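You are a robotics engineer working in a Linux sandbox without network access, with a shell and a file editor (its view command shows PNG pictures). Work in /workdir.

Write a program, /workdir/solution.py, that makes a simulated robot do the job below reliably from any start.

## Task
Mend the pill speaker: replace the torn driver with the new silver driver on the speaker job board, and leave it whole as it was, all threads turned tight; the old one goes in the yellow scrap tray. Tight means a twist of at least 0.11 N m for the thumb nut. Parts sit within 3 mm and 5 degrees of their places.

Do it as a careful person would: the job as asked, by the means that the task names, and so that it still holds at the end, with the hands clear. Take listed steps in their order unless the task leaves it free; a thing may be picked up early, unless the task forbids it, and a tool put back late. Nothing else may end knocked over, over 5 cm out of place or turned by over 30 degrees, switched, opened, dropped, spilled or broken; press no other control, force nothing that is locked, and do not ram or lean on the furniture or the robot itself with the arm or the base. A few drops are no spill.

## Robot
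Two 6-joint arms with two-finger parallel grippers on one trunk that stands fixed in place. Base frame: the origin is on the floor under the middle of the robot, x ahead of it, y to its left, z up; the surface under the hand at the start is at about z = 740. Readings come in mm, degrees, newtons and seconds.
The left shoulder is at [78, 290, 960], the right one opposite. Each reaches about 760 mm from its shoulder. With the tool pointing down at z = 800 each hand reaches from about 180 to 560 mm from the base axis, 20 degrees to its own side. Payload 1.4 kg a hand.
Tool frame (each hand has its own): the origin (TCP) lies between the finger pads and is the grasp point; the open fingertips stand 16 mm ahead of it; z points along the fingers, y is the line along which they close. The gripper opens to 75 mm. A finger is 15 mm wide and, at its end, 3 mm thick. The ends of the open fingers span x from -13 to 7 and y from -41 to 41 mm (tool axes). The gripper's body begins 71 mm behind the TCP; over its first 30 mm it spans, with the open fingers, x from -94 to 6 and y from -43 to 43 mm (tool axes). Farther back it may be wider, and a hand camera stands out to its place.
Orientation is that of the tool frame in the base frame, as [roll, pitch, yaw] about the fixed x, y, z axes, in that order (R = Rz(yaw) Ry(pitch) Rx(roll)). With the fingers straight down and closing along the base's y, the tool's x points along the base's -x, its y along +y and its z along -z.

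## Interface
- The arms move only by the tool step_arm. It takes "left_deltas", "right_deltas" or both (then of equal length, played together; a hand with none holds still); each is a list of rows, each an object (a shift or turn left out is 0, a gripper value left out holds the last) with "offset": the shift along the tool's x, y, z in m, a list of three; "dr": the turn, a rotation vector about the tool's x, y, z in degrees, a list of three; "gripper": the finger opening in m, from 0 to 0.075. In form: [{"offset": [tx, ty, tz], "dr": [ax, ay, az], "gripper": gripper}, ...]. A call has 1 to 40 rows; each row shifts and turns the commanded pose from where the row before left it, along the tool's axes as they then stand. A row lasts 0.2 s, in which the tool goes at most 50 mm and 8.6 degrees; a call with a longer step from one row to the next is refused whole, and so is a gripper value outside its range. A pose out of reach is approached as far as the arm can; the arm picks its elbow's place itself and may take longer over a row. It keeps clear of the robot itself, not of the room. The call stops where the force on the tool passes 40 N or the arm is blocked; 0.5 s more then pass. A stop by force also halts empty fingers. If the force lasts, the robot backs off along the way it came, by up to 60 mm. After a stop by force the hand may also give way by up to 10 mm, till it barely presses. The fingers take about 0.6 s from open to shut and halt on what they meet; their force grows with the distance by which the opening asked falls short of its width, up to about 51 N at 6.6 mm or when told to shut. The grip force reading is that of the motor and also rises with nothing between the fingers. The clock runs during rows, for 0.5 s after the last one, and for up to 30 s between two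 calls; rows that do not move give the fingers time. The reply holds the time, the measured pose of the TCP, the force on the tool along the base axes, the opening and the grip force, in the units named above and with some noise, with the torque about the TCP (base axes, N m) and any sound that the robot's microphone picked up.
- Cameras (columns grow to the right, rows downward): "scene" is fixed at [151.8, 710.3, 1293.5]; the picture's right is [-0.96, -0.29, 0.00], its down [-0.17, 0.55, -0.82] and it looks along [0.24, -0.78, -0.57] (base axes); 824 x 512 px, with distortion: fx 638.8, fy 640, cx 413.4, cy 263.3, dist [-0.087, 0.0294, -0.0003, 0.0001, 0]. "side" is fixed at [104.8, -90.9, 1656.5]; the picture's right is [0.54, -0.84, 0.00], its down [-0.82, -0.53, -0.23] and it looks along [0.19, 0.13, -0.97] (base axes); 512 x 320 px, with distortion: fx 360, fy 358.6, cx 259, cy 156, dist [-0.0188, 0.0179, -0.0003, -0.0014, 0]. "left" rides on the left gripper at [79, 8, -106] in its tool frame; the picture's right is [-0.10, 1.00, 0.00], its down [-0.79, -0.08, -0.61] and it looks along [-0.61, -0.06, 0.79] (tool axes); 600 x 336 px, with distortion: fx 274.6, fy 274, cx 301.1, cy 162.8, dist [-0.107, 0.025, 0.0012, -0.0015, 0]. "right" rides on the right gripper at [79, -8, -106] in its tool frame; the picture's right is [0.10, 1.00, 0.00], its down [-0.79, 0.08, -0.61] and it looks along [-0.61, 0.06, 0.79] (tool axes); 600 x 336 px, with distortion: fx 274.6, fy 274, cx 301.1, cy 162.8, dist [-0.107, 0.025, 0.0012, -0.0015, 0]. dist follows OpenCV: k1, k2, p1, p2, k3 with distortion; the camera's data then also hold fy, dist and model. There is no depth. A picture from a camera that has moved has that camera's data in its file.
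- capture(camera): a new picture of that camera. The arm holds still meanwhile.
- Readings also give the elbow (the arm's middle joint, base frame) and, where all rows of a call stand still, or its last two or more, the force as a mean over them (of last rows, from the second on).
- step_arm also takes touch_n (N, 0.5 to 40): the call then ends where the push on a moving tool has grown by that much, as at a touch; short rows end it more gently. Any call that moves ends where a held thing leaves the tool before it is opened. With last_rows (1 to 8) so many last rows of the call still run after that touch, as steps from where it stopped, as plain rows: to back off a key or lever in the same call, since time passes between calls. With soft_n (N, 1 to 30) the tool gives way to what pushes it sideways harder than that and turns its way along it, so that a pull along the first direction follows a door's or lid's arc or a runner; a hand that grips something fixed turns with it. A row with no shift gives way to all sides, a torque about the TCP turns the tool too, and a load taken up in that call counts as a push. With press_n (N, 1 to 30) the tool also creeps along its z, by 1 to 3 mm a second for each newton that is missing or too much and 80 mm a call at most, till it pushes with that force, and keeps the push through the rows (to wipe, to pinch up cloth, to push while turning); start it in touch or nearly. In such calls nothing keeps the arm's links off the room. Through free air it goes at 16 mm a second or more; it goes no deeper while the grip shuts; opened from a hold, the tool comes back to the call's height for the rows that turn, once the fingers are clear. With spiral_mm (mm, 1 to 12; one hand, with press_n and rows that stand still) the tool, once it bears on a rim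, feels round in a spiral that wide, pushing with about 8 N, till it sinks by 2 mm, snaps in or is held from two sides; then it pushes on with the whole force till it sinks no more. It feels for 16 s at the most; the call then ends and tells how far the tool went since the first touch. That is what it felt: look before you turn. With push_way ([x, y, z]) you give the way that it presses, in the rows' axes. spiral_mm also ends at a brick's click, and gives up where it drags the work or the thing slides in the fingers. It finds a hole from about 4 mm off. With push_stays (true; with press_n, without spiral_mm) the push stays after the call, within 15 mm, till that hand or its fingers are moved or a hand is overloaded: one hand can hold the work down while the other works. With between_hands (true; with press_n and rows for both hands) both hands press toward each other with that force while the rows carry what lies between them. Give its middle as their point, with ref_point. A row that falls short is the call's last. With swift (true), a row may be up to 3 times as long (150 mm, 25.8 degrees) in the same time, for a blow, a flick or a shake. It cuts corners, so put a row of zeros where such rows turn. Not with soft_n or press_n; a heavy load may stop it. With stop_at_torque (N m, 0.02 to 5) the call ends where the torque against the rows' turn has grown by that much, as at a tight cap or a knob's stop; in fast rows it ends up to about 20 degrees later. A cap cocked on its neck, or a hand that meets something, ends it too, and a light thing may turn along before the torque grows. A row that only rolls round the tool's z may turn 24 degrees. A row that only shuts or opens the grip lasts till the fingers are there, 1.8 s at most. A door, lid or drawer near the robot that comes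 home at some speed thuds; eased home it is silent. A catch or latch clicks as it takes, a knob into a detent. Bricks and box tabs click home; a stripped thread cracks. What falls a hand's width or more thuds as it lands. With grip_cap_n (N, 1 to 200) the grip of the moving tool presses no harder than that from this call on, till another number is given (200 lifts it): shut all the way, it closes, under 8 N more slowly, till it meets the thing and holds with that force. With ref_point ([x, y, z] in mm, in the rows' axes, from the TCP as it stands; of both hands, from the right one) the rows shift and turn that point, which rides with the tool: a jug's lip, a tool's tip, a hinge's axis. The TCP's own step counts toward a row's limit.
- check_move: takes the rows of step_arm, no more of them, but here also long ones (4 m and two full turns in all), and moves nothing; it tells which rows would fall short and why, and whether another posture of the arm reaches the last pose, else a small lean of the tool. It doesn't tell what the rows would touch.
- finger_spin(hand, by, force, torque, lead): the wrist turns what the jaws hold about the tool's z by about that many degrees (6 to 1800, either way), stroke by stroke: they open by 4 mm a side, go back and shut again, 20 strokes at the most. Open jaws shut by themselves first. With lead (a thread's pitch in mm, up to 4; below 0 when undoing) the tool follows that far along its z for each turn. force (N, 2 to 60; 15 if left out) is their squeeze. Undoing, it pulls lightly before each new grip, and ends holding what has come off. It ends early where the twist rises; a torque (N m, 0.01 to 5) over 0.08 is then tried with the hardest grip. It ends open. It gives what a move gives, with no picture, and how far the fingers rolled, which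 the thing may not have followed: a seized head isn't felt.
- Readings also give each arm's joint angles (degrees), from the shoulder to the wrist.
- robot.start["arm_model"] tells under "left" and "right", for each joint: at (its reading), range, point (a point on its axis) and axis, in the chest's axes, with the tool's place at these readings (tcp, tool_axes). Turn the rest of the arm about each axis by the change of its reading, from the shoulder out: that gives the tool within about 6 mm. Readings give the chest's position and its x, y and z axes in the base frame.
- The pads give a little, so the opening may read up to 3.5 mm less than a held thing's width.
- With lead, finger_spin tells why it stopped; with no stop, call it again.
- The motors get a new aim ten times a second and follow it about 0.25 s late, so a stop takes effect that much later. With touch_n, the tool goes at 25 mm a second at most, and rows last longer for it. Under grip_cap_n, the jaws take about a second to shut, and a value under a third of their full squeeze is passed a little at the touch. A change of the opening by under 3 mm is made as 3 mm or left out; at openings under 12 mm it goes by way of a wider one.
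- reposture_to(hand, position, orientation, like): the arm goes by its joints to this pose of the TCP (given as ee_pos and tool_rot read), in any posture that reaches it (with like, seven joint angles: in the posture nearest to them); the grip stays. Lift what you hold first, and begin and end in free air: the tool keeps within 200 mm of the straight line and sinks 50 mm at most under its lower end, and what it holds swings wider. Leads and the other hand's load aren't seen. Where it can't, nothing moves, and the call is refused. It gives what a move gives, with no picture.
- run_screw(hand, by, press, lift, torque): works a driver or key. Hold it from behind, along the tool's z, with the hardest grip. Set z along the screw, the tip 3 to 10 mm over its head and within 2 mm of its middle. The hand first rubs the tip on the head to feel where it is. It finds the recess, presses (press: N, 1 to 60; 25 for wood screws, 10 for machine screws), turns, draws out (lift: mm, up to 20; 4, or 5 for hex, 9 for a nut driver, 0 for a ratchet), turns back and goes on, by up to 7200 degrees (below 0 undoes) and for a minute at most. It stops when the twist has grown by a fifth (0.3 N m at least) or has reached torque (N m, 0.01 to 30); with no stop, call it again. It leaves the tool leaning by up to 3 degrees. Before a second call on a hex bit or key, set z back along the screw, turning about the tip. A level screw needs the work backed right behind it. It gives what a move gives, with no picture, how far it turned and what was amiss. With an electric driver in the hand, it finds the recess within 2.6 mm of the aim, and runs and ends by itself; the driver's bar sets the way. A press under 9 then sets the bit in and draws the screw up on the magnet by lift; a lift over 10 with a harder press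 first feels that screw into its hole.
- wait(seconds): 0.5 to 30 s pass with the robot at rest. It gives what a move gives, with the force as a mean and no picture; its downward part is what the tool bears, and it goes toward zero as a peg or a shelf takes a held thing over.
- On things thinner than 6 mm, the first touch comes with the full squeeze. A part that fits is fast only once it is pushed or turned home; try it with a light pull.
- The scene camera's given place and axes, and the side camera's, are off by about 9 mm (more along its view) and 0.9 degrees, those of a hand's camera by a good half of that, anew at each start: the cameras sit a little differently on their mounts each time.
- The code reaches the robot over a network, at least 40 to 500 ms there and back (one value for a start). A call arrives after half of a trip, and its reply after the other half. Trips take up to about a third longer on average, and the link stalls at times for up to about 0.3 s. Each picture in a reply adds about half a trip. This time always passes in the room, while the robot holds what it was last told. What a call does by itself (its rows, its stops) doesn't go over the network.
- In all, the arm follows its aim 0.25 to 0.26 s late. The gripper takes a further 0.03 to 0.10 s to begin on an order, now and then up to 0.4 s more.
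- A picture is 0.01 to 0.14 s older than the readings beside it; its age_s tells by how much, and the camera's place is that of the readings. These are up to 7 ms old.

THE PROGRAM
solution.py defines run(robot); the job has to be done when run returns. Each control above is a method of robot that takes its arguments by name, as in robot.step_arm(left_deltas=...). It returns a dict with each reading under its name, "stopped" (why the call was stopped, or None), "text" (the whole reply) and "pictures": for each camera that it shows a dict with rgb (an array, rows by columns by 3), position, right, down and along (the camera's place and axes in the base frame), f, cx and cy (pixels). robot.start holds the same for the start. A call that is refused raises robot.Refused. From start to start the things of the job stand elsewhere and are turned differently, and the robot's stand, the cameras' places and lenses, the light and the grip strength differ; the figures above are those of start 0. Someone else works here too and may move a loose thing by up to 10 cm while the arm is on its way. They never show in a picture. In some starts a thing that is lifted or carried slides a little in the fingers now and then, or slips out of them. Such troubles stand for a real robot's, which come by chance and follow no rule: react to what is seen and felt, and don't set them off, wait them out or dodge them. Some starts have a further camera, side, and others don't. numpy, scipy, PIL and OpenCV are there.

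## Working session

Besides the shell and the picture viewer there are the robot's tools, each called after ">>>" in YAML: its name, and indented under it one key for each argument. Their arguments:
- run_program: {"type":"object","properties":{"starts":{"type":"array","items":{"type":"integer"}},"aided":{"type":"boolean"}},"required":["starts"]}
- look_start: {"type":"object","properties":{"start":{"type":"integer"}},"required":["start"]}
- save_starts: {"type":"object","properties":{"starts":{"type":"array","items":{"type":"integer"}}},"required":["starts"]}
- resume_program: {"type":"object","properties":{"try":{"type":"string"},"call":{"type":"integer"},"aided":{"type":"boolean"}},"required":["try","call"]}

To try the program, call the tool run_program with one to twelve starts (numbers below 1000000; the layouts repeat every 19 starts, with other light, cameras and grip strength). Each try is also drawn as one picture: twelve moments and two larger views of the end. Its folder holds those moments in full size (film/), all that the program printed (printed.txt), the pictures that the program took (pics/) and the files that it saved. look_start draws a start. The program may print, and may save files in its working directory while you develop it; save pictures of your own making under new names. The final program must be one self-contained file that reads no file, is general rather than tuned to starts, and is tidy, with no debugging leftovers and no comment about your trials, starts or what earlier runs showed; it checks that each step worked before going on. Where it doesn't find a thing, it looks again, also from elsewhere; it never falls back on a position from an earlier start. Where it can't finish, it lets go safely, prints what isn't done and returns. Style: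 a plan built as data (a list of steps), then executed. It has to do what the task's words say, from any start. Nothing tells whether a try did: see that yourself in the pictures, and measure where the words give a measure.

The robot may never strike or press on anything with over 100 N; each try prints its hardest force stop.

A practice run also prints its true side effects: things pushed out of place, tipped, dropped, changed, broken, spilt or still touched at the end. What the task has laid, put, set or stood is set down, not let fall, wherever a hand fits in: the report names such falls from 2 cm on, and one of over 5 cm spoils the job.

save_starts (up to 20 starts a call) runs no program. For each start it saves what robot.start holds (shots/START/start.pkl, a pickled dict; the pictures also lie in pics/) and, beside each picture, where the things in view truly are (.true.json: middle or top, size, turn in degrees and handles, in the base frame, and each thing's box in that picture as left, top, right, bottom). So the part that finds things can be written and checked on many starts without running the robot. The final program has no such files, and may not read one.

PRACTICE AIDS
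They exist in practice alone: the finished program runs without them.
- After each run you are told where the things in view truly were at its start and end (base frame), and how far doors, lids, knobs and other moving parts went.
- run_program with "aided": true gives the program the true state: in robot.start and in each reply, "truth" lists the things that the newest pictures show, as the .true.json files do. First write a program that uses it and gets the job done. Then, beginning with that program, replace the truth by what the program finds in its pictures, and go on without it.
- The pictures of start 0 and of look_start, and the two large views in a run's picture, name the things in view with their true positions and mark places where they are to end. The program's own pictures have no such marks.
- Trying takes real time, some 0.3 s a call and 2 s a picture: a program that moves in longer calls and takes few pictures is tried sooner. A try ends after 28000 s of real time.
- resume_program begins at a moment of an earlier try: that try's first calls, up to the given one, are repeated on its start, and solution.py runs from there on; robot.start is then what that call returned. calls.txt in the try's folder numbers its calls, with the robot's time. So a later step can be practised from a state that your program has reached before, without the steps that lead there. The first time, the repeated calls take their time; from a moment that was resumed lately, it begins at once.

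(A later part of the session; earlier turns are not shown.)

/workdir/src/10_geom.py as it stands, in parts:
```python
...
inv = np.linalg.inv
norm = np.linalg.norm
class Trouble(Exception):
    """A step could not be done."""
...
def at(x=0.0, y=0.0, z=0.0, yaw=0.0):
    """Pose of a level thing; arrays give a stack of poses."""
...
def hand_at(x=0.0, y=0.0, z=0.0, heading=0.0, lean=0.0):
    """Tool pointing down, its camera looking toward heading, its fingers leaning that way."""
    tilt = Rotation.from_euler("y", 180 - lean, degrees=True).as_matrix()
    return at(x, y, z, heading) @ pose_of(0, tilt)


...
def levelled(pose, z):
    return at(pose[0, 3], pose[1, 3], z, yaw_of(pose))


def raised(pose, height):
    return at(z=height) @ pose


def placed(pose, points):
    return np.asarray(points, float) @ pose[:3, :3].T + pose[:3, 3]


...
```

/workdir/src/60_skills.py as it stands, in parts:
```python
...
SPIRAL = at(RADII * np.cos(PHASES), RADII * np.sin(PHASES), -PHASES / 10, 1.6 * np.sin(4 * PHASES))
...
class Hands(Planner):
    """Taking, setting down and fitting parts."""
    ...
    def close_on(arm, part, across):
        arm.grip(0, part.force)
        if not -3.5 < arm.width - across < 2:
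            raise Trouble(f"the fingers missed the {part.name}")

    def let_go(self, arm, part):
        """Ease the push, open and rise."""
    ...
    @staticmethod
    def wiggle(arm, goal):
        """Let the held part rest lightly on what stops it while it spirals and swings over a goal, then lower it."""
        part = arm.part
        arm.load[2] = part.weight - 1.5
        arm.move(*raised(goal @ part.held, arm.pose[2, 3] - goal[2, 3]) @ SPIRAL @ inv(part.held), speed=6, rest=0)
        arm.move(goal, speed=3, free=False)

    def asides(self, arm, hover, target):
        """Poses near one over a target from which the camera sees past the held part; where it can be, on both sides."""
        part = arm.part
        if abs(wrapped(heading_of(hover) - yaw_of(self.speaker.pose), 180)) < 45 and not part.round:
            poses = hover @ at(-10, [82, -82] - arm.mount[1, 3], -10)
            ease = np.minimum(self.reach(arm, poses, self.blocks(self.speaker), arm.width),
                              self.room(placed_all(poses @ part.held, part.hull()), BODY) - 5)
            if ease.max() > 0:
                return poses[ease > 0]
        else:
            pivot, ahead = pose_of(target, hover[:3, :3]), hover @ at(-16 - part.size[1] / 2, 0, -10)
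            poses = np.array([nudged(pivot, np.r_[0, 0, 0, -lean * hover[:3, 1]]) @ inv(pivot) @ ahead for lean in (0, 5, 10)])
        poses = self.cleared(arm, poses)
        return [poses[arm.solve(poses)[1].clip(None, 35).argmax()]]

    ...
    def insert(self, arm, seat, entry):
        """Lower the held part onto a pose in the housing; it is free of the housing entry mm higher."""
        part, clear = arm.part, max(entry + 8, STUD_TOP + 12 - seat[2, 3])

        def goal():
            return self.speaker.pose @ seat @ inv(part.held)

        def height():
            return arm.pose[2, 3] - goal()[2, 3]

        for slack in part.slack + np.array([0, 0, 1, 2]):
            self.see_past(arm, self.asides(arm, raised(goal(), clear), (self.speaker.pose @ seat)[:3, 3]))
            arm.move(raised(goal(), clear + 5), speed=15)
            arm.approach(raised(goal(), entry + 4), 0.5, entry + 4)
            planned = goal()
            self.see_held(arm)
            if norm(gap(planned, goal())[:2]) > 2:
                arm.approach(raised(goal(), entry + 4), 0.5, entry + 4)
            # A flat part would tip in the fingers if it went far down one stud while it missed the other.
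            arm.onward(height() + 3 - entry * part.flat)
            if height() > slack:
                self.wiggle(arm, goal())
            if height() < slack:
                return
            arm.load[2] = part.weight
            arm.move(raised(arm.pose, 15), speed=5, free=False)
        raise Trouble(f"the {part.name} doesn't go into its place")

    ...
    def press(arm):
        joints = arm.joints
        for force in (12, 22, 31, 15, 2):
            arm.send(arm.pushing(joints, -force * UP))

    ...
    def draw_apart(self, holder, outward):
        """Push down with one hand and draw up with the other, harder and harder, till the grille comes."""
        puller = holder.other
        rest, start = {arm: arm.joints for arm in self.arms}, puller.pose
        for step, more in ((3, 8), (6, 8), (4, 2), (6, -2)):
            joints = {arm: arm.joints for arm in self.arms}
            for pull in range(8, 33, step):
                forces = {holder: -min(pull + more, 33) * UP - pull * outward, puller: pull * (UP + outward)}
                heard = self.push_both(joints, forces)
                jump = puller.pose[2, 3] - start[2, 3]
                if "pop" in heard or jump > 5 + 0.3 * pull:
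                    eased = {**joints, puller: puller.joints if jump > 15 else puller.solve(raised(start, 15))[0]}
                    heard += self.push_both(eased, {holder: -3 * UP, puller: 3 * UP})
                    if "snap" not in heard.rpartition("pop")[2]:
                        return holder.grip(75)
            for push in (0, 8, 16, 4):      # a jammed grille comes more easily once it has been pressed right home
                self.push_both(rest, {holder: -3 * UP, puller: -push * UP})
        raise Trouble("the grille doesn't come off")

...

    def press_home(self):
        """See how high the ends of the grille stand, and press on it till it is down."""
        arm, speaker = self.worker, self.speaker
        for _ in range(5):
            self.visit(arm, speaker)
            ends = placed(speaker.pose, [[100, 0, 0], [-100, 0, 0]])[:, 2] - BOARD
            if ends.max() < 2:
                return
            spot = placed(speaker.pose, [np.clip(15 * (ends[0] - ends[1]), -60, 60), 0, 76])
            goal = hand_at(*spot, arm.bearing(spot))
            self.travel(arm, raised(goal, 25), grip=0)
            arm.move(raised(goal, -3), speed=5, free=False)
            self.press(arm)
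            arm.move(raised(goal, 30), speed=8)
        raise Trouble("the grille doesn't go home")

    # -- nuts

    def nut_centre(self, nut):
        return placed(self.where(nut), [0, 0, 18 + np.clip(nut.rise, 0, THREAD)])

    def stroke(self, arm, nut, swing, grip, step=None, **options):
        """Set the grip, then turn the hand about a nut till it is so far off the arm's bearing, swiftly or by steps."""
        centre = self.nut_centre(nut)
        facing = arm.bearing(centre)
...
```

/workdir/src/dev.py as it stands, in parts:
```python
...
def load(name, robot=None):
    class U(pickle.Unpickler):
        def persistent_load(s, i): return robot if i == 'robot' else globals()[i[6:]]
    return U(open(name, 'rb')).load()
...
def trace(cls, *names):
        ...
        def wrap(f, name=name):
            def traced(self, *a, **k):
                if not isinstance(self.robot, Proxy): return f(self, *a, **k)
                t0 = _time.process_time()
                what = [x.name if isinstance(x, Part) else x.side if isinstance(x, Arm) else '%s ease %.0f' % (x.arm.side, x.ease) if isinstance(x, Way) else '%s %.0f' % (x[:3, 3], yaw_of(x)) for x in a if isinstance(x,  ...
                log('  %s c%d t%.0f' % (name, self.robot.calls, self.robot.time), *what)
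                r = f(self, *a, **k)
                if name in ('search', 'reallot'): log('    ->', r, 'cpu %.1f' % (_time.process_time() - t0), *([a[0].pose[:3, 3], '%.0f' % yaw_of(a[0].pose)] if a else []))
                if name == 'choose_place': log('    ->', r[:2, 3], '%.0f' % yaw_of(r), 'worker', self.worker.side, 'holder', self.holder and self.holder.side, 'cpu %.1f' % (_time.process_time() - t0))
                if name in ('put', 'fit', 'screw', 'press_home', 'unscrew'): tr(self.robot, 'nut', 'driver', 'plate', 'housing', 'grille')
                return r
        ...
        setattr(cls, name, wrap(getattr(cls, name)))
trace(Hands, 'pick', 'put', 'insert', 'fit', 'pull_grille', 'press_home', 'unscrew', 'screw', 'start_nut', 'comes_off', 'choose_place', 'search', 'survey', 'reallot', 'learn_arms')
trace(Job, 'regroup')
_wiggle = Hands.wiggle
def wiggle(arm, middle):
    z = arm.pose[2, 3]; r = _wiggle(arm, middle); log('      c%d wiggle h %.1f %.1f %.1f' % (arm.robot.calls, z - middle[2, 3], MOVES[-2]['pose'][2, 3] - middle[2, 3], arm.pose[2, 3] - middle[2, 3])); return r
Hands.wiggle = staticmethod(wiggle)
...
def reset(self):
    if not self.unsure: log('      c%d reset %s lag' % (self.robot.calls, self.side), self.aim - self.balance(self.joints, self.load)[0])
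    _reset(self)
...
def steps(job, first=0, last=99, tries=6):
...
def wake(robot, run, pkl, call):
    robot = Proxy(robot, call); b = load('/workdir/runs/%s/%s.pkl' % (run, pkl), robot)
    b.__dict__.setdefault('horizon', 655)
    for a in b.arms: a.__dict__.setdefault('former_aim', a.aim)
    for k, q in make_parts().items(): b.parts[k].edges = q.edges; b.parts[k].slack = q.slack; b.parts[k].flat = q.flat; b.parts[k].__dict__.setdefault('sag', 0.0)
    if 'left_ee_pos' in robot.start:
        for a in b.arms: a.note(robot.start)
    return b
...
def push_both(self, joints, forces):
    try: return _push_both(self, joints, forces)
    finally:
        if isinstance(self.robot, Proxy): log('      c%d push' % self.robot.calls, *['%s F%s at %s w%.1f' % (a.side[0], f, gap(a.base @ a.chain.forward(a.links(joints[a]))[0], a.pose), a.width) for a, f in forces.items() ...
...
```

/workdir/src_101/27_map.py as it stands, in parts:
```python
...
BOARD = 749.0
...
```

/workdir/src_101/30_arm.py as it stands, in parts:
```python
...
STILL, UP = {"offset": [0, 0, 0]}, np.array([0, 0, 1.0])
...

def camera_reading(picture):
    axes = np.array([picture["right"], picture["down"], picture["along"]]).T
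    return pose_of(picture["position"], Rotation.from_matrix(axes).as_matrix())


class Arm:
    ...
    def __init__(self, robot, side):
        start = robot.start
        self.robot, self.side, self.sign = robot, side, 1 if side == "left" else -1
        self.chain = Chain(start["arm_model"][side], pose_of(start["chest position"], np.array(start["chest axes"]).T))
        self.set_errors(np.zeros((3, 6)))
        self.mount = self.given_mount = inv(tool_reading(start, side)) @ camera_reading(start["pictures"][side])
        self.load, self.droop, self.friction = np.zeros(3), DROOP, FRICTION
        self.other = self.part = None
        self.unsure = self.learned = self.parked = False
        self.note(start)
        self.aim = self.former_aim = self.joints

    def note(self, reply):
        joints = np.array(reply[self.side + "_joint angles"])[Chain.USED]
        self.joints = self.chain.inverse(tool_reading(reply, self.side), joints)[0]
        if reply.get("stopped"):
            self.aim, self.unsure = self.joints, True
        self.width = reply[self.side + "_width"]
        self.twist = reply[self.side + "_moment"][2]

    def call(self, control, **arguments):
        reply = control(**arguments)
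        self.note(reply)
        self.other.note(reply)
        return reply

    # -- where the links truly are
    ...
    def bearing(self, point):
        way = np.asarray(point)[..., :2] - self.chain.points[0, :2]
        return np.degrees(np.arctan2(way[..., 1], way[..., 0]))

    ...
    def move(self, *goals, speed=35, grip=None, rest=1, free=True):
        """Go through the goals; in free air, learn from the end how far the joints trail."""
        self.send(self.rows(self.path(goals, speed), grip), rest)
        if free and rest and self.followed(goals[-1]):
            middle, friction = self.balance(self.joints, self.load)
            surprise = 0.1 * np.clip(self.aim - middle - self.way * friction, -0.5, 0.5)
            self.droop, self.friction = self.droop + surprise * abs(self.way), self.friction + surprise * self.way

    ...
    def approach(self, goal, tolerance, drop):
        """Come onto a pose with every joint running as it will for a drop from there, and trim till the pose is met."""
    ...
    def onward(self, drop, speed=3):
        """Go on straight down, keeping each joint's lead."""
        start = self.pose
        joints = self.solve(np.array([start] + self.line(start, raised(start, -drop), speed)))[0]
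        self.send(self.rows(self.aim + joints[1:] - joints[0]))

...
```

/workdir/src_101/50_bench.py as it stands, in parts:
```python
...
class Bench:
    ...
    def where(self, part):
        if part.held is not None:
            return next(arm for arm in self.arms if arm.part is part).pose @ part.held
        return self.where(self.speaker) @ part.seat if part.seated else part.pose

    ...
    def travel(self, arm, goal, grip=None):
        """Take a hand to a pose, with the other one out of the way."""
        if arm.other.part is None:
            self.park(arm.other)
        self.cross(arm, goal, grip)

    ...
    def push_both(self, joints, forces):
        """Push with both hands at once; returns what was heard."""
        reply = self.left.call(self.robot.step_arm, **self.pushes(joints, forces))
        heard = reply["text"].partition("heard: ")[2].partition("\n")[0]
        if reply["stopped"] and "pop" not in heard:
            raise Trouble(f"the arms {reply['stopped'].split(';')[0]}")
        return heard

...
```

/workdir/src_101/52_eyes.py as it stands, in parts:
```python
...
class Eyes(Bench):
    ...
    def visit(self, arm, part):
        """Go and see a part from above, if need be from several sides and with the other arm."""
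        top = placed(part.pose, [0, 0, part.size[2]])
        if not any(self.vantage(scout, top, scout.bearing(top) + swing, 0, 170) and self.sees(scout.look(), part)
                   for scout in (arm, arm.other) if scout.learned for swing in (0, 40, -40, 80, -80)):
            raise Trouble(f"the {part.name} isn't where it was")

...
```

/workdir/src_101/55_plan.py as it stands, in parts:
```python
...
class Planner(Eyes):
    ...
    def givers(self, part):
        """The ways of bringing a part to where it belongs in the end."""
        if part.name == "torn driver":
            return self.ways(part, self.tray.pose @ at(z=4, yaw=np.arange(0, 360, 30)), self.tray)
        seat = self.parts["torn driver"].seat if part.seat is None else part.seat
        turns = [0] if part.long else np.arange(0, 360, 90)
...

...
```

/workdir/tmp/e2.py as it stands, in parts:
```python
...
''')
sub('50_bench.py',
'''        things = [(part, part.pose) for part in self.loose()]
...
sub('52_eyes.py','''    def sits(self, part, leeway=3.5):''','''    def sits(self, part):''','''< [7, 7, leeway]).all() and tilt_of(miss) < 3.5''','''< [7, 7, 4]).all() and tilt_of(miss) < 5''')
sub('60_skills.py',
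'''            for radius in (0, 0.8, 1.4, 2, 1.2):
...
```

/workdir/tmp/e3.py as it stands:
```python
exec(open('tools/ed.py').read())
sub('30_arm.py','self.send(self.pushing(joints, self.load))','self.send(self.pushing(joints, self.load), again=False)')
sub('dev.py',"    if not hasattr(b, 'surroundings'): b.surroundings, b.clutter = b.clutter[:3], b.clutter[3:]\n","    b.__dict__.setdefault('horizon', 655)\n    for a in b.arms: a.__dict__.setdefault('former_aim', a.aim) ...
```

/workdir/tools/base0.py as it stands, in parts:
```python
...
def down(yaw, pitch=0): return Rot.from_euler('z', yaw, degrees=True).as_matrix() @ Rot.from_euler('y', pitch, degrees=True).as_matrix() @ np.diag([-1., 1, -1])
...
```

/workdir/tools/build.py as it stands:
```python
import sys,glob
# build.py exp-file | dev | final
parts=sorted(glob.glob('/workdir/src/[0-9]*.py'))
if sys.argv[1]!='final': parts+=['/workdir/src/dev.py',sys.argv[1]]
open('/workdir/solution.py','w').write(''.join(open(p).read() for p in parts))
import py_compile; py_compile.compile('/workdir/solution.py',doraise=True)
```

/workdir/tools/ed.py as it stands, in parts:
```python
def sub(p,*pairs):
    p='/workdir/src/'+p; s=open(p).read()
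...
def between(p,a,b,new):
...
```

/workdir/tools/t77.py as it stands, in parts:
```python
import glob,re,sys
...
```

```bash
cd /workdir && python tools/t77.py '113*'; sed -n 236,300p src/52_eyes.py; sed -n 356,394p src/52_eyes.py; sed -n 150,195p src/20_view.py
```

```text
113_109 8:1 11:1 14:2 17:2 20:3 23:4 26:4 29:5 32:6 0:0 -8:-3 -16:-6 -4:-2 8:2 14:3 20:6POP 3:7
            return TOPPLED_EDGES if "driver" in part.name and tilt_of(pose) > 56 and not faces(view, pose) else part.edges
        inside = {name: shifted(part.edges, part.seat) for name, part in self.parts.items() if part.seated and part.edges}
        if "plate" in inside:
            return inside["plate"] + UNDER_PLATE_EDGES + ([] if len(inside) > 4 else stud_edges(45, None))
        if "gasket" in inside:
            return inside["gasket"] + stud_edges(41, PALE)
        drivers = inside.values() if self.parts["gasket"].held is None else []      # their play is too much for the gasket
        return sum(drivers, HOUSING_EDGES + stud_edges(37, PALE))

    def shows_holes(self, part):
        return part is self.grille or part is self.speaker and self.grille.seated

    def match(self, view, part, guess, spread=LEVEL, span=12, others=(), reach=3):
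        """The part's pose in a picture, close to a guess or to one of some other poses, or None."""
        if self.shows_holes(part):
            top = at(z=part.size[2])
            found = sight_grille(view, guess @ top)
            return None if found is None else found[0] @ inv(top)
        edges = self.edges(part, view, guess)
        rough = best_of([seek_shape(view, pose, edges, span, min(5, part.swing)) for pose in (guess, *others)], 2)
        pose, agree, _ = max(((*fit_shape(view, pose, edges, spread, reach), score) for pose, score in rough),
                             key=lambda find: find[1] * find[2])
        return pose if agree > 0.4 else None

    def sees(self, view, part):
        """Take a part's place from a picture, if that shows it about where it was."""
        pose = self.match(view, part, levelled(part.pose, BOARD) if part in (self.speaker, self.tray) else part.pose)
        if pose is None or norm(gap(part.pose, pose)[:2]) > 20:
            return False
        part.pose, part.seen = pose, part is not self.tray
        return True

    def see(self, view, part):
        if not self.sees(view, part):
            raise Trouble(f"the {part.name} isn't where it was")

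    def visit(self, arm, part):
        """Go and see a part from above, if need be from several sides and with the other arm."""
        top = placed(part.pose, [0, 0, part.size[2]])
        if not any(self.vantage(scout, top, scout.bearing(top) + swing, 0, 170) and self.sees(scout.look(), part)
                   for scout in (arm, arm.other) if scout.learned for swing in (0, 40, -40, 80, -80)):
            raise Trouble(f"the {part.name} isn't where it was")

    def spot_in(self, view, part, last):
        """The part's likeliest pose in a picture, anywhere round a place and also on other things, and its score."""
        for other in self.parts.values():
            alike = np.allclose(other.size[:2], part.size[:2]) or part.round and other is self.tray
            if alike and other is not part and not (other.seated and other.long):
                view.hide(placed(self.where(other), other.hull()), 5)
        if self.shows_holes(part):
            pose = self.match(view, part, levelled(last, BOARD))
            return pose, float(pose is not None)
        if part.name == "plate":    # the gasket, if it lies bare in the housing, has the same outline
            blue = view.log @ BLUE < np.median(view.log @ BLUE) - 0.45
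            blue = ndi.binary_propagation(ndi.binary_erosion(blue, iterations=6), mask=blue)
            view.free[ndi.binary_dilation(blue, iterations=4)] = 0
        edges = self.edges(part)
        level = [seek_shape(view, levelled(last, BOARD + height), edges, 130, part.swing)
                 for height in ((0,) if part is self.speaker else (0, 14, 28, 42))]
        tipped = [seek_shape(view, guess, edges, 20, 6 if part.long else part.swing) for pose, _ in best_of(level, 2)
                  for guess in leanings(view, part, pose)] if part.entry else []
        finds = []
        for guesses, spread, reach, odds in ((level[:1], LEVEL, 5, 1), (level[1:], (3, 3, 6, 5, 5, 3), 8, 0.85),
                                             (best_of(tipped, 4), (3, 3, 10, 10, 10, 4), 5, 0.75)):
            for guess, score in guesses:
        return True

    def see_held(self, arm, fresh=False):
        """Measure how the hand holds its part; returns the picture, with that part masked out, and if it showed."""
        view, part = arm.look(), arm.part
        pose, tilts = view.tool @ part.held, np.where(abs(part.held[1, :2]) > 0.7, 0.6 if fresh else 3, 1)
        if part.round:
            spread, span = ((3, 3, 0.3, 0.3, 0.3, 0), 8) if fresh else ((0.4, 0.4, 3, 0.3, 0.3, 0), 0)
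        else:
            spread, span = (3, 3, 2, *tilts, 1.5), 8 if fresh else 3
        slides = {} if fresh else {"others": raised(pose, [3, -3, -6, -9]), "reach": 5}
        found = None if part is self.speaker else self.match(view, part, pose, spread, span, **slides)
        if found is not None:
            part.held = inv(view.tool) @ found
        view.hide(placed(view.tool @ part.held, part.hull()), 4)
        return view, found is not None

    def sits(self, part):
        """Whether a loose part, as it was last seen, lies in its seat."""
        miss = inv(levelled(self.speaker.pose, BOARD) @ part.seat) @ part.pose
        return (abs(miss[:3, 3]) < [7, 7, 4]).all() and tilt_of(miss) < 5 and abs(wrapped(yaw_of(miss), 2 * part.swing)) < 5

    def tell_drivers_apart(self):
        """The torn driver has a brown flange, the good one a silver one."""
        arm, drivers = self.worker, [self.parts["good driver"], self.parts["torn driver"]]
        flange = np.array([[x * a, y * b, 23] for x, y in ((20, 13), (13, 20)) for a in (1, -1) for b in (1, -1)])
        middle = placed(self.speaker.pose, [0, 0, 35])
        for heading in wrapped(yaw_of(self.speaker.pose) + 90, 180) + np.array([0, 30, -30, 60, -60]):
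            if self.vantage(arm, middle, heading, 0, 170):
                view = arm.look()
                self.see(view, self.speaker)
                spots = view.pixels(np.array([placed(self.where(part), flange) for part in drivers]))
                warmth = np.median(view.sample(view.log, spots) @ BLUE, axis=1)
                if view.shows(spots).all() and abs(warmth[0] - warmth[1]) > 0.1:
                    if warmth[0] > warmth[1]:
                        drivers[0].seat, drivers[1].seat = drivers[1].seat, drivers[0].seat
                    self.parts["new driver"].seat = drivers[1].seat
                    return
        raise Trouble("the torn driver can't be told from the good one")
        grid = grid * (1j if angle > 0 else -1j)
    grid = np.c_[grid.real, grid.imag]
    for radius in (1.6, 2.6, 4.5, 8, 14, 30):
        cells = np.round(grid)
        good = (norm(grid - cells, axis=1) < 0.25) & (norm(cells, axis=1) < radius)
        if good.sum() < 5:
            return None
        if radius < 3:
            lifted = np.c_[flat, np.ones(len(flat))]
            grid = lifted @ np.linalg.lstsq(lifted[good], cells[good], rcond=None)[0]
        else:
            mapping = cv2.findHomography(flat[good], cells[good])[0]
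            if mapping is None:
                return None
            grid = cv2.perspectiveTransform(flat[None], mapping)[0]
    good = norm(grid - np.round(grid), axis=1) < 0.12
    shifts = np.array(list(np.ndindex(29, 5))) - (14, 2)
    scores = np.array([dotted(cv2.perspectiveTransform((HOLE_CELLS - shift)[None], inv(mapping))[0]) for shift in shifts])
    cells = np.round(grid) + shifts[scores.argmax()]
    good &= (abs(cells) <= [13, 2]).all(1) & (abs(cells).sum(1) < 15)
    cells, spots = cells[good], flat[good]
    if np.diff(np.sort(scores))[-1] < 0.9 or len(cells) < 60:
        return None
    zeros = np.zeros(len(cells))
    return np.c_[cells * HOLE_PITCH, zeros], view.pixels(placed(guess, np.c_[spots, zeros]))


def sight_grille(view, guess):
    """The pose of the grille's top and that measurement's weight matrix in the camera's frame, or None."""
    holes = hole_lattice(view, guess) or hole_lattice(view, raised(guess, 16)) or hole_lattice(view, raised(guess, -16))
    if holes is None:
        return None
    points, pixels = holes
    _, turn, shift = cv2.solvePnP(points, pixels, view.lens, view.dist)
    seen = view.pose @ pose_of(shift[:, 0], cv2.Rodrigues(turn)[0])
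    if norm(view.pixels(placed(seen, points)) - pixels, axis=1).mean() > 0.5 or tilt_of(seen) > 30:
        return None
    seen = inv(view.pose) @ seen

    def project(pose):
        return view.pixels(placed(view.pose @ pose, points)).ravel()

    slope = np.array([project(nudged(seen, step)) - project(seen) for step in 0.01 * np.eye(6)]).T / 0.01
    spread = inv(slope.T @ slope) * 0.2 ** 2 + np.diag([.4, .4, .4, .2, .2, .1]) ** 2
    top = view.pose @ seen
    return top @ at(yaw=180 * (top[:2, 0] @ guess[:2, 0] < 0)), inv(np.linalg.cholesky(spread))
```

```bash
cd /workdir && for f in runs/081_*/log.txt runs/096_*/log.txt; do echo -n "$(echo $f | cut -d/ -f2): "; awk '/^# press the grille on/{p=1} /^# stand the/{p=0} p' $f | grep -E "heard|press_home|insert|wiggle|TROUBLE" | sed -E 's/ +/ /g; s/step_arm None//; s/grille \[.*//; s/\[.heard: //' | cut -c1-50 | tr '\n' ';'; echo; done; tail -12 runs/101_start101/printed.txt | cut -c1-150; grep -E "====|#" runs/102_start89/log.txt | tail -3; awk '/^# press the grille on/{p=1} /^# stand the/{p=0} p' runs/096_start89/log.txt | cut -c1-220
```

```text
081_start57:  insert c732 t1413 left [ 0. 0. 22.] 0; ! 742  snap']; press_home c748 t1441;
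081_start58:  insert c634 t1341 left [ 0. 0. 22.] 0; ! 646  snap']; press_home c652 t1376;
081_start59:  insert c618 t1384 left [ 0. 0. 22.] 0; ! 630  snap']; press_home c636 t1418;
081_start60:  insert c712 t1440 left [ 0. 0. 22.] 0; ! 725  snap']; press_home c731 t1475;
081_start62:  insert c569 t1300 left [ 0. 0. 22.] 0; ! 584  snap']; press_home c589 t1342;
081_start63:  insert c569 t1429 left [ 0. 0. 22.] 0; ! 579  snap']; press_home c585 t1463;
081_start65:  insert c580 t1393 right [ 0. 0. 22.] 0; ! 592  snap']; press_home c598 t1430;
081_start66:  insert c956 t1711 left [ 0. 0. 22.] 0; ! 967  snap']; press_home c973 t1742;
081_start67: 
081_start69: 
081_start70:  insert c621 t1437 left [ 0. 0. 22.] 0; ! 632  snap']; press_home c637 t1467;
081_start73:  TROUBLE the grille isn't where it was @ put_in:20; insert c706 t1382 left [ 0. 0. 22.] 0; ! 717  snap']; press_home c723 t1413;
096_start86:  insert c626 t1305 left [ 0. 0. 22.] 0; ! 642  snap']; press_home c648 t1347;
096_start87:  insert c636 t1380 left [ 0. 0. 22.] 0; ! 651  snap']; press_home c656 t1417;
096_start88:  insert c571 t1244 left [ 0. 0. 22.] 0; ! 585  snap']; press_home c590 t1280;
096_start89:  insert c622 t1365 left [ 0. 0. 22.] 0; ! 634  snap']; press_home c640 t1402;
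096_start90: 
096_start91:  insert c562 t1348 left [ 0. 0. 22.] 0; ! 575  snap']; press_home c581 t1388;
096_start92:  insert c688 t1399 left [ 0. 0. 22.] 0; ! 701  snap']; press_home c707 t1434;
096_start93:  insert c580 t1341 left [ 0. 0. 22.] 0; ! 595  snap']; press_home c601 t1380;
096_start94:  insert c554 t1270 left [ 0. 0. 22.] 0; ! 569  snap']; press_home c574 t1309;
096_start95: 
096_start96:  insert c576 t1341 left [ 0. 0. 22.] 0; ! 588  snap']; press_home c594 t1377;
096_start97: 
put the clamp plate back
screw the second thumb nut tight
screw the first thumb nut tight
see that the second thumb nut is still tight
press the grille on
    trouble: the grille doesn't go home
    trouble: the grille doesn't go home
    trouble: the grille doesn't go home
    trouble: the grille doesn't go home
    trouble: the grille doesn't go home
    trouble: the grille doesn't go home
not done: press the grille on; stand the speaker where it was; take the hands clear
==== s04 call 135 t 291 cpu 47
# pull the grille off
==== end call 170 t 370 cpu 50
# press the grille on
  reallot c613 t1348
    -> 20 cpu 0.0
  fit c613 t1348 grille
  pick c613 t1348 grille left ease 20
      c615 l grille  [372.9 338.1 748.8] -150.4 d [ 0.4  0.2 -0.2 -0.  -0.1 -0. ] ag 0.00
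      c618 l grille  [372.9 338.1 749. ] -150.4 d [ 0.   0.   0.2  0.  -0.1  0. ] ag 0.00
      c621 l grille (held)  [373.  338.2 748.8] -150.4 d [ 0.   0.1 -0.   0.1 -0.1 -0.1] ag 0.00
  insert c622 t1365 left [ 0.  0. 22.] 0
      c624 l grille (held)  [430.1 123.8 829. ] 110.8 d [-0.1  0.3  0.2  0.  -0.2  0.1] ag 0.00
      c624 l speaker  [362.3 110.9 749. ] 111.0 d [ 1.5  1.5  0.  -0.   0.2  0.1] ag 0.81
      c626 l grille (held)  [279.6  65.9 826. ] 111.2 d [-0.1 -0.1 -0.1 -0.2  0.2  0. ] ag 0.00
      c626 l speaker  [360.9 109.4 749.5] 110.7 d [-1.4 -1.5  0.5  0.2 -0.1 -0.3] ag 0.72
      c630 l grille (held)  [361.7 110.3 798.8] 111.0 d [ 0.1  0.1  0.   0.1 -0.2  0. ] ag 0.00
   ! 634 step_arm None ['heard: snap']
    T: housing [363.0, 109.0, 776.0] -69.0 0; silv [346.0, 154.0, 775.0] 112.0 0; grille [363.0, 109.0, 790.0] -69.0 0; torn [286.0, -35.0, 766.0] -94.0 0
  press_home c640 t1402
      c642 l speaker  [361.7 109.9 748.5] 110.9 d [ 0.1 -0.3 -0.5 -0.   0.2  0.1] ag 0.00
    T: housing [363.0, 109.0, 776.0] -69.0 0; silv [346.0, 154.0, 775.0] 112.0 0; grille [363.0, 109.0, 790.0] -69.0 0; torn [286.0, -35.0, 766.0] -94.0 0
==== s18 call 642 t 1405 cpu 91
```

```bash
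cd /workdir && python - <<'EOF'
exec(open('tools/ed.py').read())
sub('30_arm.py','''def camera_reading(picture):''','''def sounds_in(reply):
    return reply["text"].partition("heard: ")[2].partition("\\n")[0]


def snapped(sounds):
    """Whether the grille's catch was last heard to take, not to let go."""
    return "snap" in sounds.rpartition("pop")[2]


def camera_reading(picture):''',
'''        self.other = self.part = None
''','''        self.other = self.part = None
        self.heard = ""
''',
'''        self.other.note(reply)
        return reply''','''        self.other.note(reply)
        self.heard = self.other.heard = self.heard + sounds_in(reply)
        return reply''')
sub('50_bench.py','''heard = reply["text"].partition("heard: ")[2].partition("\\n")[0]''','heard = sounds_in(reply)')
sub('60_skills.py','''                    heard += self.push_both(eased, {holder: -3 * UP, puller: 3 * UP})
                    if "snap" not in heard.rpartition("pop")[2]:
''','''                    if not snapped(heard + self.push_both(eased, {holder: -3 * UP, puller: 3 * UP})):
''')
between('60_skills.py','    def press_home(self','    # -- nuts','''    def ease_over(self):
        """Grip a grille that rides on the housing's lip, work it toward its high side, and press it down."""
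        grille, pose = self.grille, self.where(self.grille)
        _, arm, grasp, _, _ = max(self.givers(grille).values(), key=lambda way: way.ease)
        self.travel(arm, raised(pose @ grasp, grille.hover), grip=grille.opening)
        arm.approach(raised(pose @ grasp, 30), 1.5, 30)
        arm.onward(30, 5)
        self.close_on(arm, grille, grille.across)
        uphill = -pose[:2, 2] / max(0.008, norm(pose[:2, 2]))
        self.wiggle(arm, at(*3 * uphill) @ levelled(pose, BOARD + grille.seat[2, 3]), inv(arm.pose) @ pose, grille.weight)
        self.press(arm)
        self.let_go(arm, grille)

    def press_home(self):
        """See how high the ends of the grille stand, and work on it till it is down."""
        arm, speaker = self.worker, self.speaker
        for attempt in range(6):
            self.visit(arm, speaker)
            ends = placed(speaker.pose, [[100, 0, 0], [-100, 0, 0]])[:, 2] - BOARD
            signs = ends.max() < 2, snapped(arm.heard)
            if all(signs) or attempt and any(signs):
                return
            if attempt % 2:
                self.ease_over()
                continue
            spot = placed(speaker.pose, [np.clip(15 * (ends[0] - ends[1]), -60, 60), 0, 76])
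            goal = hand_at(*spot, arm.bearing(spot))
            self.travel(arm, raised(goal, 25), grip=0)
            arm.move(raised(goal, -3), speed=5, free=False)
            self.press(arm)
            arm.move(raised(goal, 30), speed=8)
        raise Trouble("the grille doesn't go home")

''')
between('60_skills.py','    def wiggle(arm, goal)','    def asides','''    def wiggle(arm, seat, held, weight):
        """Let a gripped part rest lightly on what stops it while it spirals and swings over its seat, then lower it."""
        goal, arm.load[2] = seat @ inv(held), weight - 1.5
        arm.move(*raised(seat, arm.pose[2, 3] - goal[2, 3]) @ SPIRAL @ inv(held), speed=6, rest=0)
        arm.move(goal, speed=3, free=False)

''')
sub('60_skills.py','self.wiggle(arm, goal())','self.wiggle(arm, self.speaker.pose @ seat, part.held, part.weight)')
sub('dev.py','''def wiggle(arm, middle):
    z = arm.pose[2, 3]; r = _wiggle(arm, middle);''','''def wiggle(arm, seat, held, weight):
    middle = seat @ inv(held); z = arm.pose[2, 3]; r = _wiggle(arm, seat, held, weight);''',
"a.__dict__.setdefault('former_aim', a.aim)","a.__dict__.setdefault('former_aim', a.aim); a.__dict__.setdefault('heard', '')",
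"'press_home', 'unscrew', 'screw', 'start_nut'","'press_home', 'ease_over', 'unscrew', 'screw', 'start_nut'",
"'screw', 'press_home', 'unscrew'): tr","'screw', 'press_home', 'ease_over', 'unscrew'): tr")
EOF
cat > exp/e54.py <<'EOF'
def run(robot):
    b = wake(robot, '102_start89', 'end', 170)
    for a in b.arms: a.reset()
    plain = Hands.insert
    def off(self, arm, seat, entry):
        plain(self, arm, at(*OFF) @ seat, entry); self.speaker.pose = self.speaker.pose @ at(*OFF)
    Hands.insert = off
    steps(b, 17, 18, tries=1)
OFF = (5, 0)
EOF
python tools/build.py exp/e54.py
```

```text
(no output)
```

>>> resume_program:
  try: "102_start89"
  call: 170
  aided: true

```text
start 89: the program ran to its end; ended at 496 s after 61 calls; force stops 0; side effects: none; picture: runs/114_start89/film.png
truly, at the start (base frame, mm): pill speaker housing middle [408.0, 74.0, 776.0], turned -95.0 degrees; silver driver middle [418.0, 285.0, 762.0], turned 111.0 degrees; pill speaker grille middle [408.0, 74.0, 790.0], turned -95.0 degrees; yellow scrap tray top [287.0, -31.0, 753.0], turned -94.0 degrees; scrap tray middle [287.0, -31.0, 759.0], turned 86.0 degrees; parts rest middle [214.0, 90.0, 756.0], turned -91.0 degrees; speaker job board middle [309.0, 88.0, 744.0], turned -91.0 degrees; solder reel middle [181.0, -290.0, 754.0], turned -85.0 degrees; speaker leaflet middle [628.0, 59.0, 873.0], turned -90.0 degrees; wooden caddy middle [421.0, -380.0, 762.0], turned -90.0 degrees; solder reel middle [181.0, -376.0, 754.0], turned -94.0 degrees; flux tin middle [181.0, -460.0, 755.0], turned -90.0 degrees
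truly, at the end (base frame, mm): pill speaker housing middle [354.0, 148.0, 776.0], turned -90.0 degrees; silver driver middle [418.0, 285.0, 762.0], turned 111.0 degrees; pill speaker grille middle [354.0, 148.0, 790.0], turned -90.0 degrees; yellow scrap tray top [287.0, -31.0, 753.0], turned -94.0 degrees; speaker job board middle [309.0, 88.0, 744.0], turned -91.0 degrees; parts rest middle [214.0, 90.0, 756.0], turned -91.0 degrees; scrap tray middle [287.0, -31.0, 759.0], turned 86.0 degrees; solder reel middle [181.0, -376.0, 754.0], turned -94.0 degrees; flux tin middle [181.0, -460.0, 755.0], turned -90.0 degrees; speaker leaflet middle [628.0, 59.0, 873.0], turned -90.0 degrees; wooden caddy middle [421.0, -380.0, 762.0], turned -90.0 degrees; blue cloth middle [597.0, 434.0, 762.0], its own corners [[616.0, 372.0, 741.0], [536.0, 341.0, 758.0], [568.0, 497.0, 741.0], [738.0, 389.0, 760.0]], 19% lying open
DONE call 231 t 495.0
```

```bash
cd /workdir && cut -c1-200 runs/114*/log.txt | head -50
```

```text
      c170 reset left lag [-0.1 -0.9 -0.8  0.5  0.  -0.1]
      c171 reset right lag [-0.   0.4  0.1  0.2  0.4 -0.4]
==== s17 call 172 t 373 cpu 1
# press the grille on
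  reallot c172 t373
    -> 17.204420030406553 cpu 1.8
  fit c172 t373 grille
  pick c172 t373 grille left ease 14
      c174 l grille  [374.5 -93.5 749.4] 76.1 d [-1.3 -1.7 -1.   0.1  0.7 -0.1] ag 0.00
      c177 l grille  [374.5 -93.9 749.6] 76.2 d [-0.  -0.4  0.2 -0.2 -0.3  0. ] ag 0.00
      c181 l grille (held)  [375.7 -93.8 748.8] 75.7 d [ 0.2 -0.4  0.2 -0.4 -1.  -0.5] ag 0.00
  insert c182 t392 left [ 5.  0. 22.] 0
      c184 l grille (held)  [423.6 148.4 821.1] 89.2 d [0. 0. 0. 0. 0. 0.] ag 0.00
      c184 l speaker  [354.  149.3 749.2] 89.9 d [ 2.   1.3  0.2 -0.   0.1  1.2] ag 0.66
      c186 l grille (held)  [258.1 147.3 825.7] 89.2 d [-0.   0.   0.   0.   0.1  0. ] ag 0.00
      c186 l speaker  [351.2 147.6 749.7] 89.4 d [-2.7 -1.6  0.7  0.2 -0.1 -0.5] ag 0.76
      c191 l grille (held)  [352.9 153.6 798.5] 89.7 d [-0. -0. -0. -0. -0. -0.] ag 0.00
    T: housing [353.0, 147.0, 776.0] -90.0 0; silv [418.0, 285.0, 762.0] 111.0 0; grille [353.0, 150.0, 792.0] -90.0 1
  press_home c201 t430
      c203 l speaker  [352.5 151.3 750.3] 89.8 d [-0.1 -2.1  1.3 -0.9 -0.   0.1] ag 0.00
      c213 l speaker  [352.3 151.1 750.6] 89.7 d [-0.2 -0.3  1.6 -1.   0.  -0.1] ag 0.00
  ease_over c213 t452
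      c221 wiggle h 1.2 0.8 0.7
   ! 223 step_arm None ['heard: snap']
    T: housing [354.0, 148.0, 776.0] -90.0 0; silv [418.0, 285.0, 762.0] 111.0 0; grille [354.0, 148.0, 790.0] -90.0 0
      c231 l speaker  [352.8 149.9 748.6] 90.0 d [ 0.5 -1.2 -0.4  0.1  0.2  0.3] ag 0.00
    T: housing [354.0, 148.0, 776.0] -90.0 0; silv [418.0, 285.0, 762.0] 111.0 0; grille [354.0, 148.0, 790.0] -90.0 0
==== end call 231 t 495 cpu 4
```

```bash
cd /workdir && sed -i 's/^OFF = .*/OFF = (-3, 5)/' exp/e54.py && python tools/build.py exp/e54.py
```

```text
(no output)
```

>>> resume_program:
  try: "102_start89"
  call: 170
  aided: true

```text
start 89: the program ran to its end; ended at 434 s after 33 calls; force stops 0; side effects: none; picture: runs/115_start89/film.png
truly, at the start (base frame, mm): pill speaker housing middle [408.0, 74.0, 776.0], turned -95.0 degrees; silver driver middle [418.0, 285.0, 762.0], turned 111.0 degrees; pill speaker grille middle [408.0, 74.0, 790.0], turned -95.0 degrees; yellow scrap tray top [287.0, -31.0, 753.0], turned -94.0 degrees; scrap tray middle [287.0, -31.0, 759.0], turned 86.0 degrees; parts rest middle [214.0, 90.0, 756.0], turned -91.0 degrees; speaker job board middle [309.0, 88.0, 744.0], turned -91.0 degrees; solder reel middle [181.0, -290.0, 754.0], turned -85.0 degrees; speaker leaflet middle [628.0, 59.0, 873.0], turned -90.0 degrees; wooden caddy middle [421.0, -380.0, 762.0], turned -90.0 degrees; solder reel middle [181.0, -376.0, 754.0], turned -94.0 degrees; flux tin middle [181.0, -460.0, 755.0], turned -90.0 degrees
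truly, at the end (base frame, mm): pill speaker housing middle [352.0, 147.0, 776.0], turned -90.0 degrees; silver driver middle [418.0, 285.0, 762.0], turned 111.0 degrees; silver driver middle [352.0, 99.0, 775.0], turned -90.0 degrees; driver gasket middle [352.0, 147.0, 787.0], turned -90.0 degrees; clamp plate middle [352.0, 147.0, 796.0], turned -90.0 degrees; thumb nut middle [352.0, 240.0, 799.0], turned -90.0 degrees; pill speaker grille middle [352.0, 147.0, 790.0], turned -90.0 degrees; torn driver middle [352.0, 195.0, 775.0], turned -90.0 degrees; yellow scrap tray top [287.0, -31.0, 753.0], turned -94.0 degrees; speaker job board middle [309.0, 88.0, 744.0], turned -91.0 degrees; parts rest middle [214.0, 90.0, 756.0], turned -91.0 degrees; scrap tray middle [287.0, -31.0, 759.0], turned 86.0 degrees; solder reel middle [181.0, -290.0, 754.0], turned -85.0 degrees; solder reel middle [181.0, -376.0, 754.0], turned -94.0 degrees; flux tin middle [181.0, -460.0, 755.0], turned -90.0 degrees; wooden caddy middle [421.0, -380.0, 762.0], turned -90.0 degrees
DONE call 203 t 433.6
```

```bash
cd /workdir && cut -c1-200 runs/115*/log.txt | tail -n +17 | head -40
```

```text
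      c191 l grille (held)  [347.9 145.  798.7] 89.8 d [-0.  -0.1 -0.1 -0.   0.  -0. ] ag 0.00
   ! 195 step_arm None ['heard: snap']
    T: housing [352.0, 147.0, 776.0] -90.0 0; silv [418.0, 285.0, 762.0] 111.0 0; silv [352.0, 99.0, 775.0] -90.0 0; gasket [352.0, 147.0, 787.0] -90.0 0; plate [352.0, 147.0, 796.0] -90.0 0; nut [352
  press_home c201 t430
      c203 l speaker  [350.8 148.7 748.7] 89.9 d [ 3.3  3.7 -0.3  0.2  0.2  0.2] ag 0.00
    T: housing [352.0, 147.0, 776.0] -90.0 0; silv [418.0, 285.0, 762.0] 111.0 0; silv [352.0, 99.0, 775.0] -90.0 0; gasket [352.0, 147.0, 787.0] -90.0 0; plate [352.0, 147.0, 796.0] -90.0 0; nut [352
==== end call 203 t 434 cpu 4
```

```bash
cd /workdir
python tools/build.py final && python -m pyflakes solution.py 2>/dev/null; python -c "import solution" && wc solution.py && awk 'length>130' solution.py | wc -l && cp -r src src_116 && cp solution.py final_116.py
```

```text
  2269  14500 118516 solution.py
0
```

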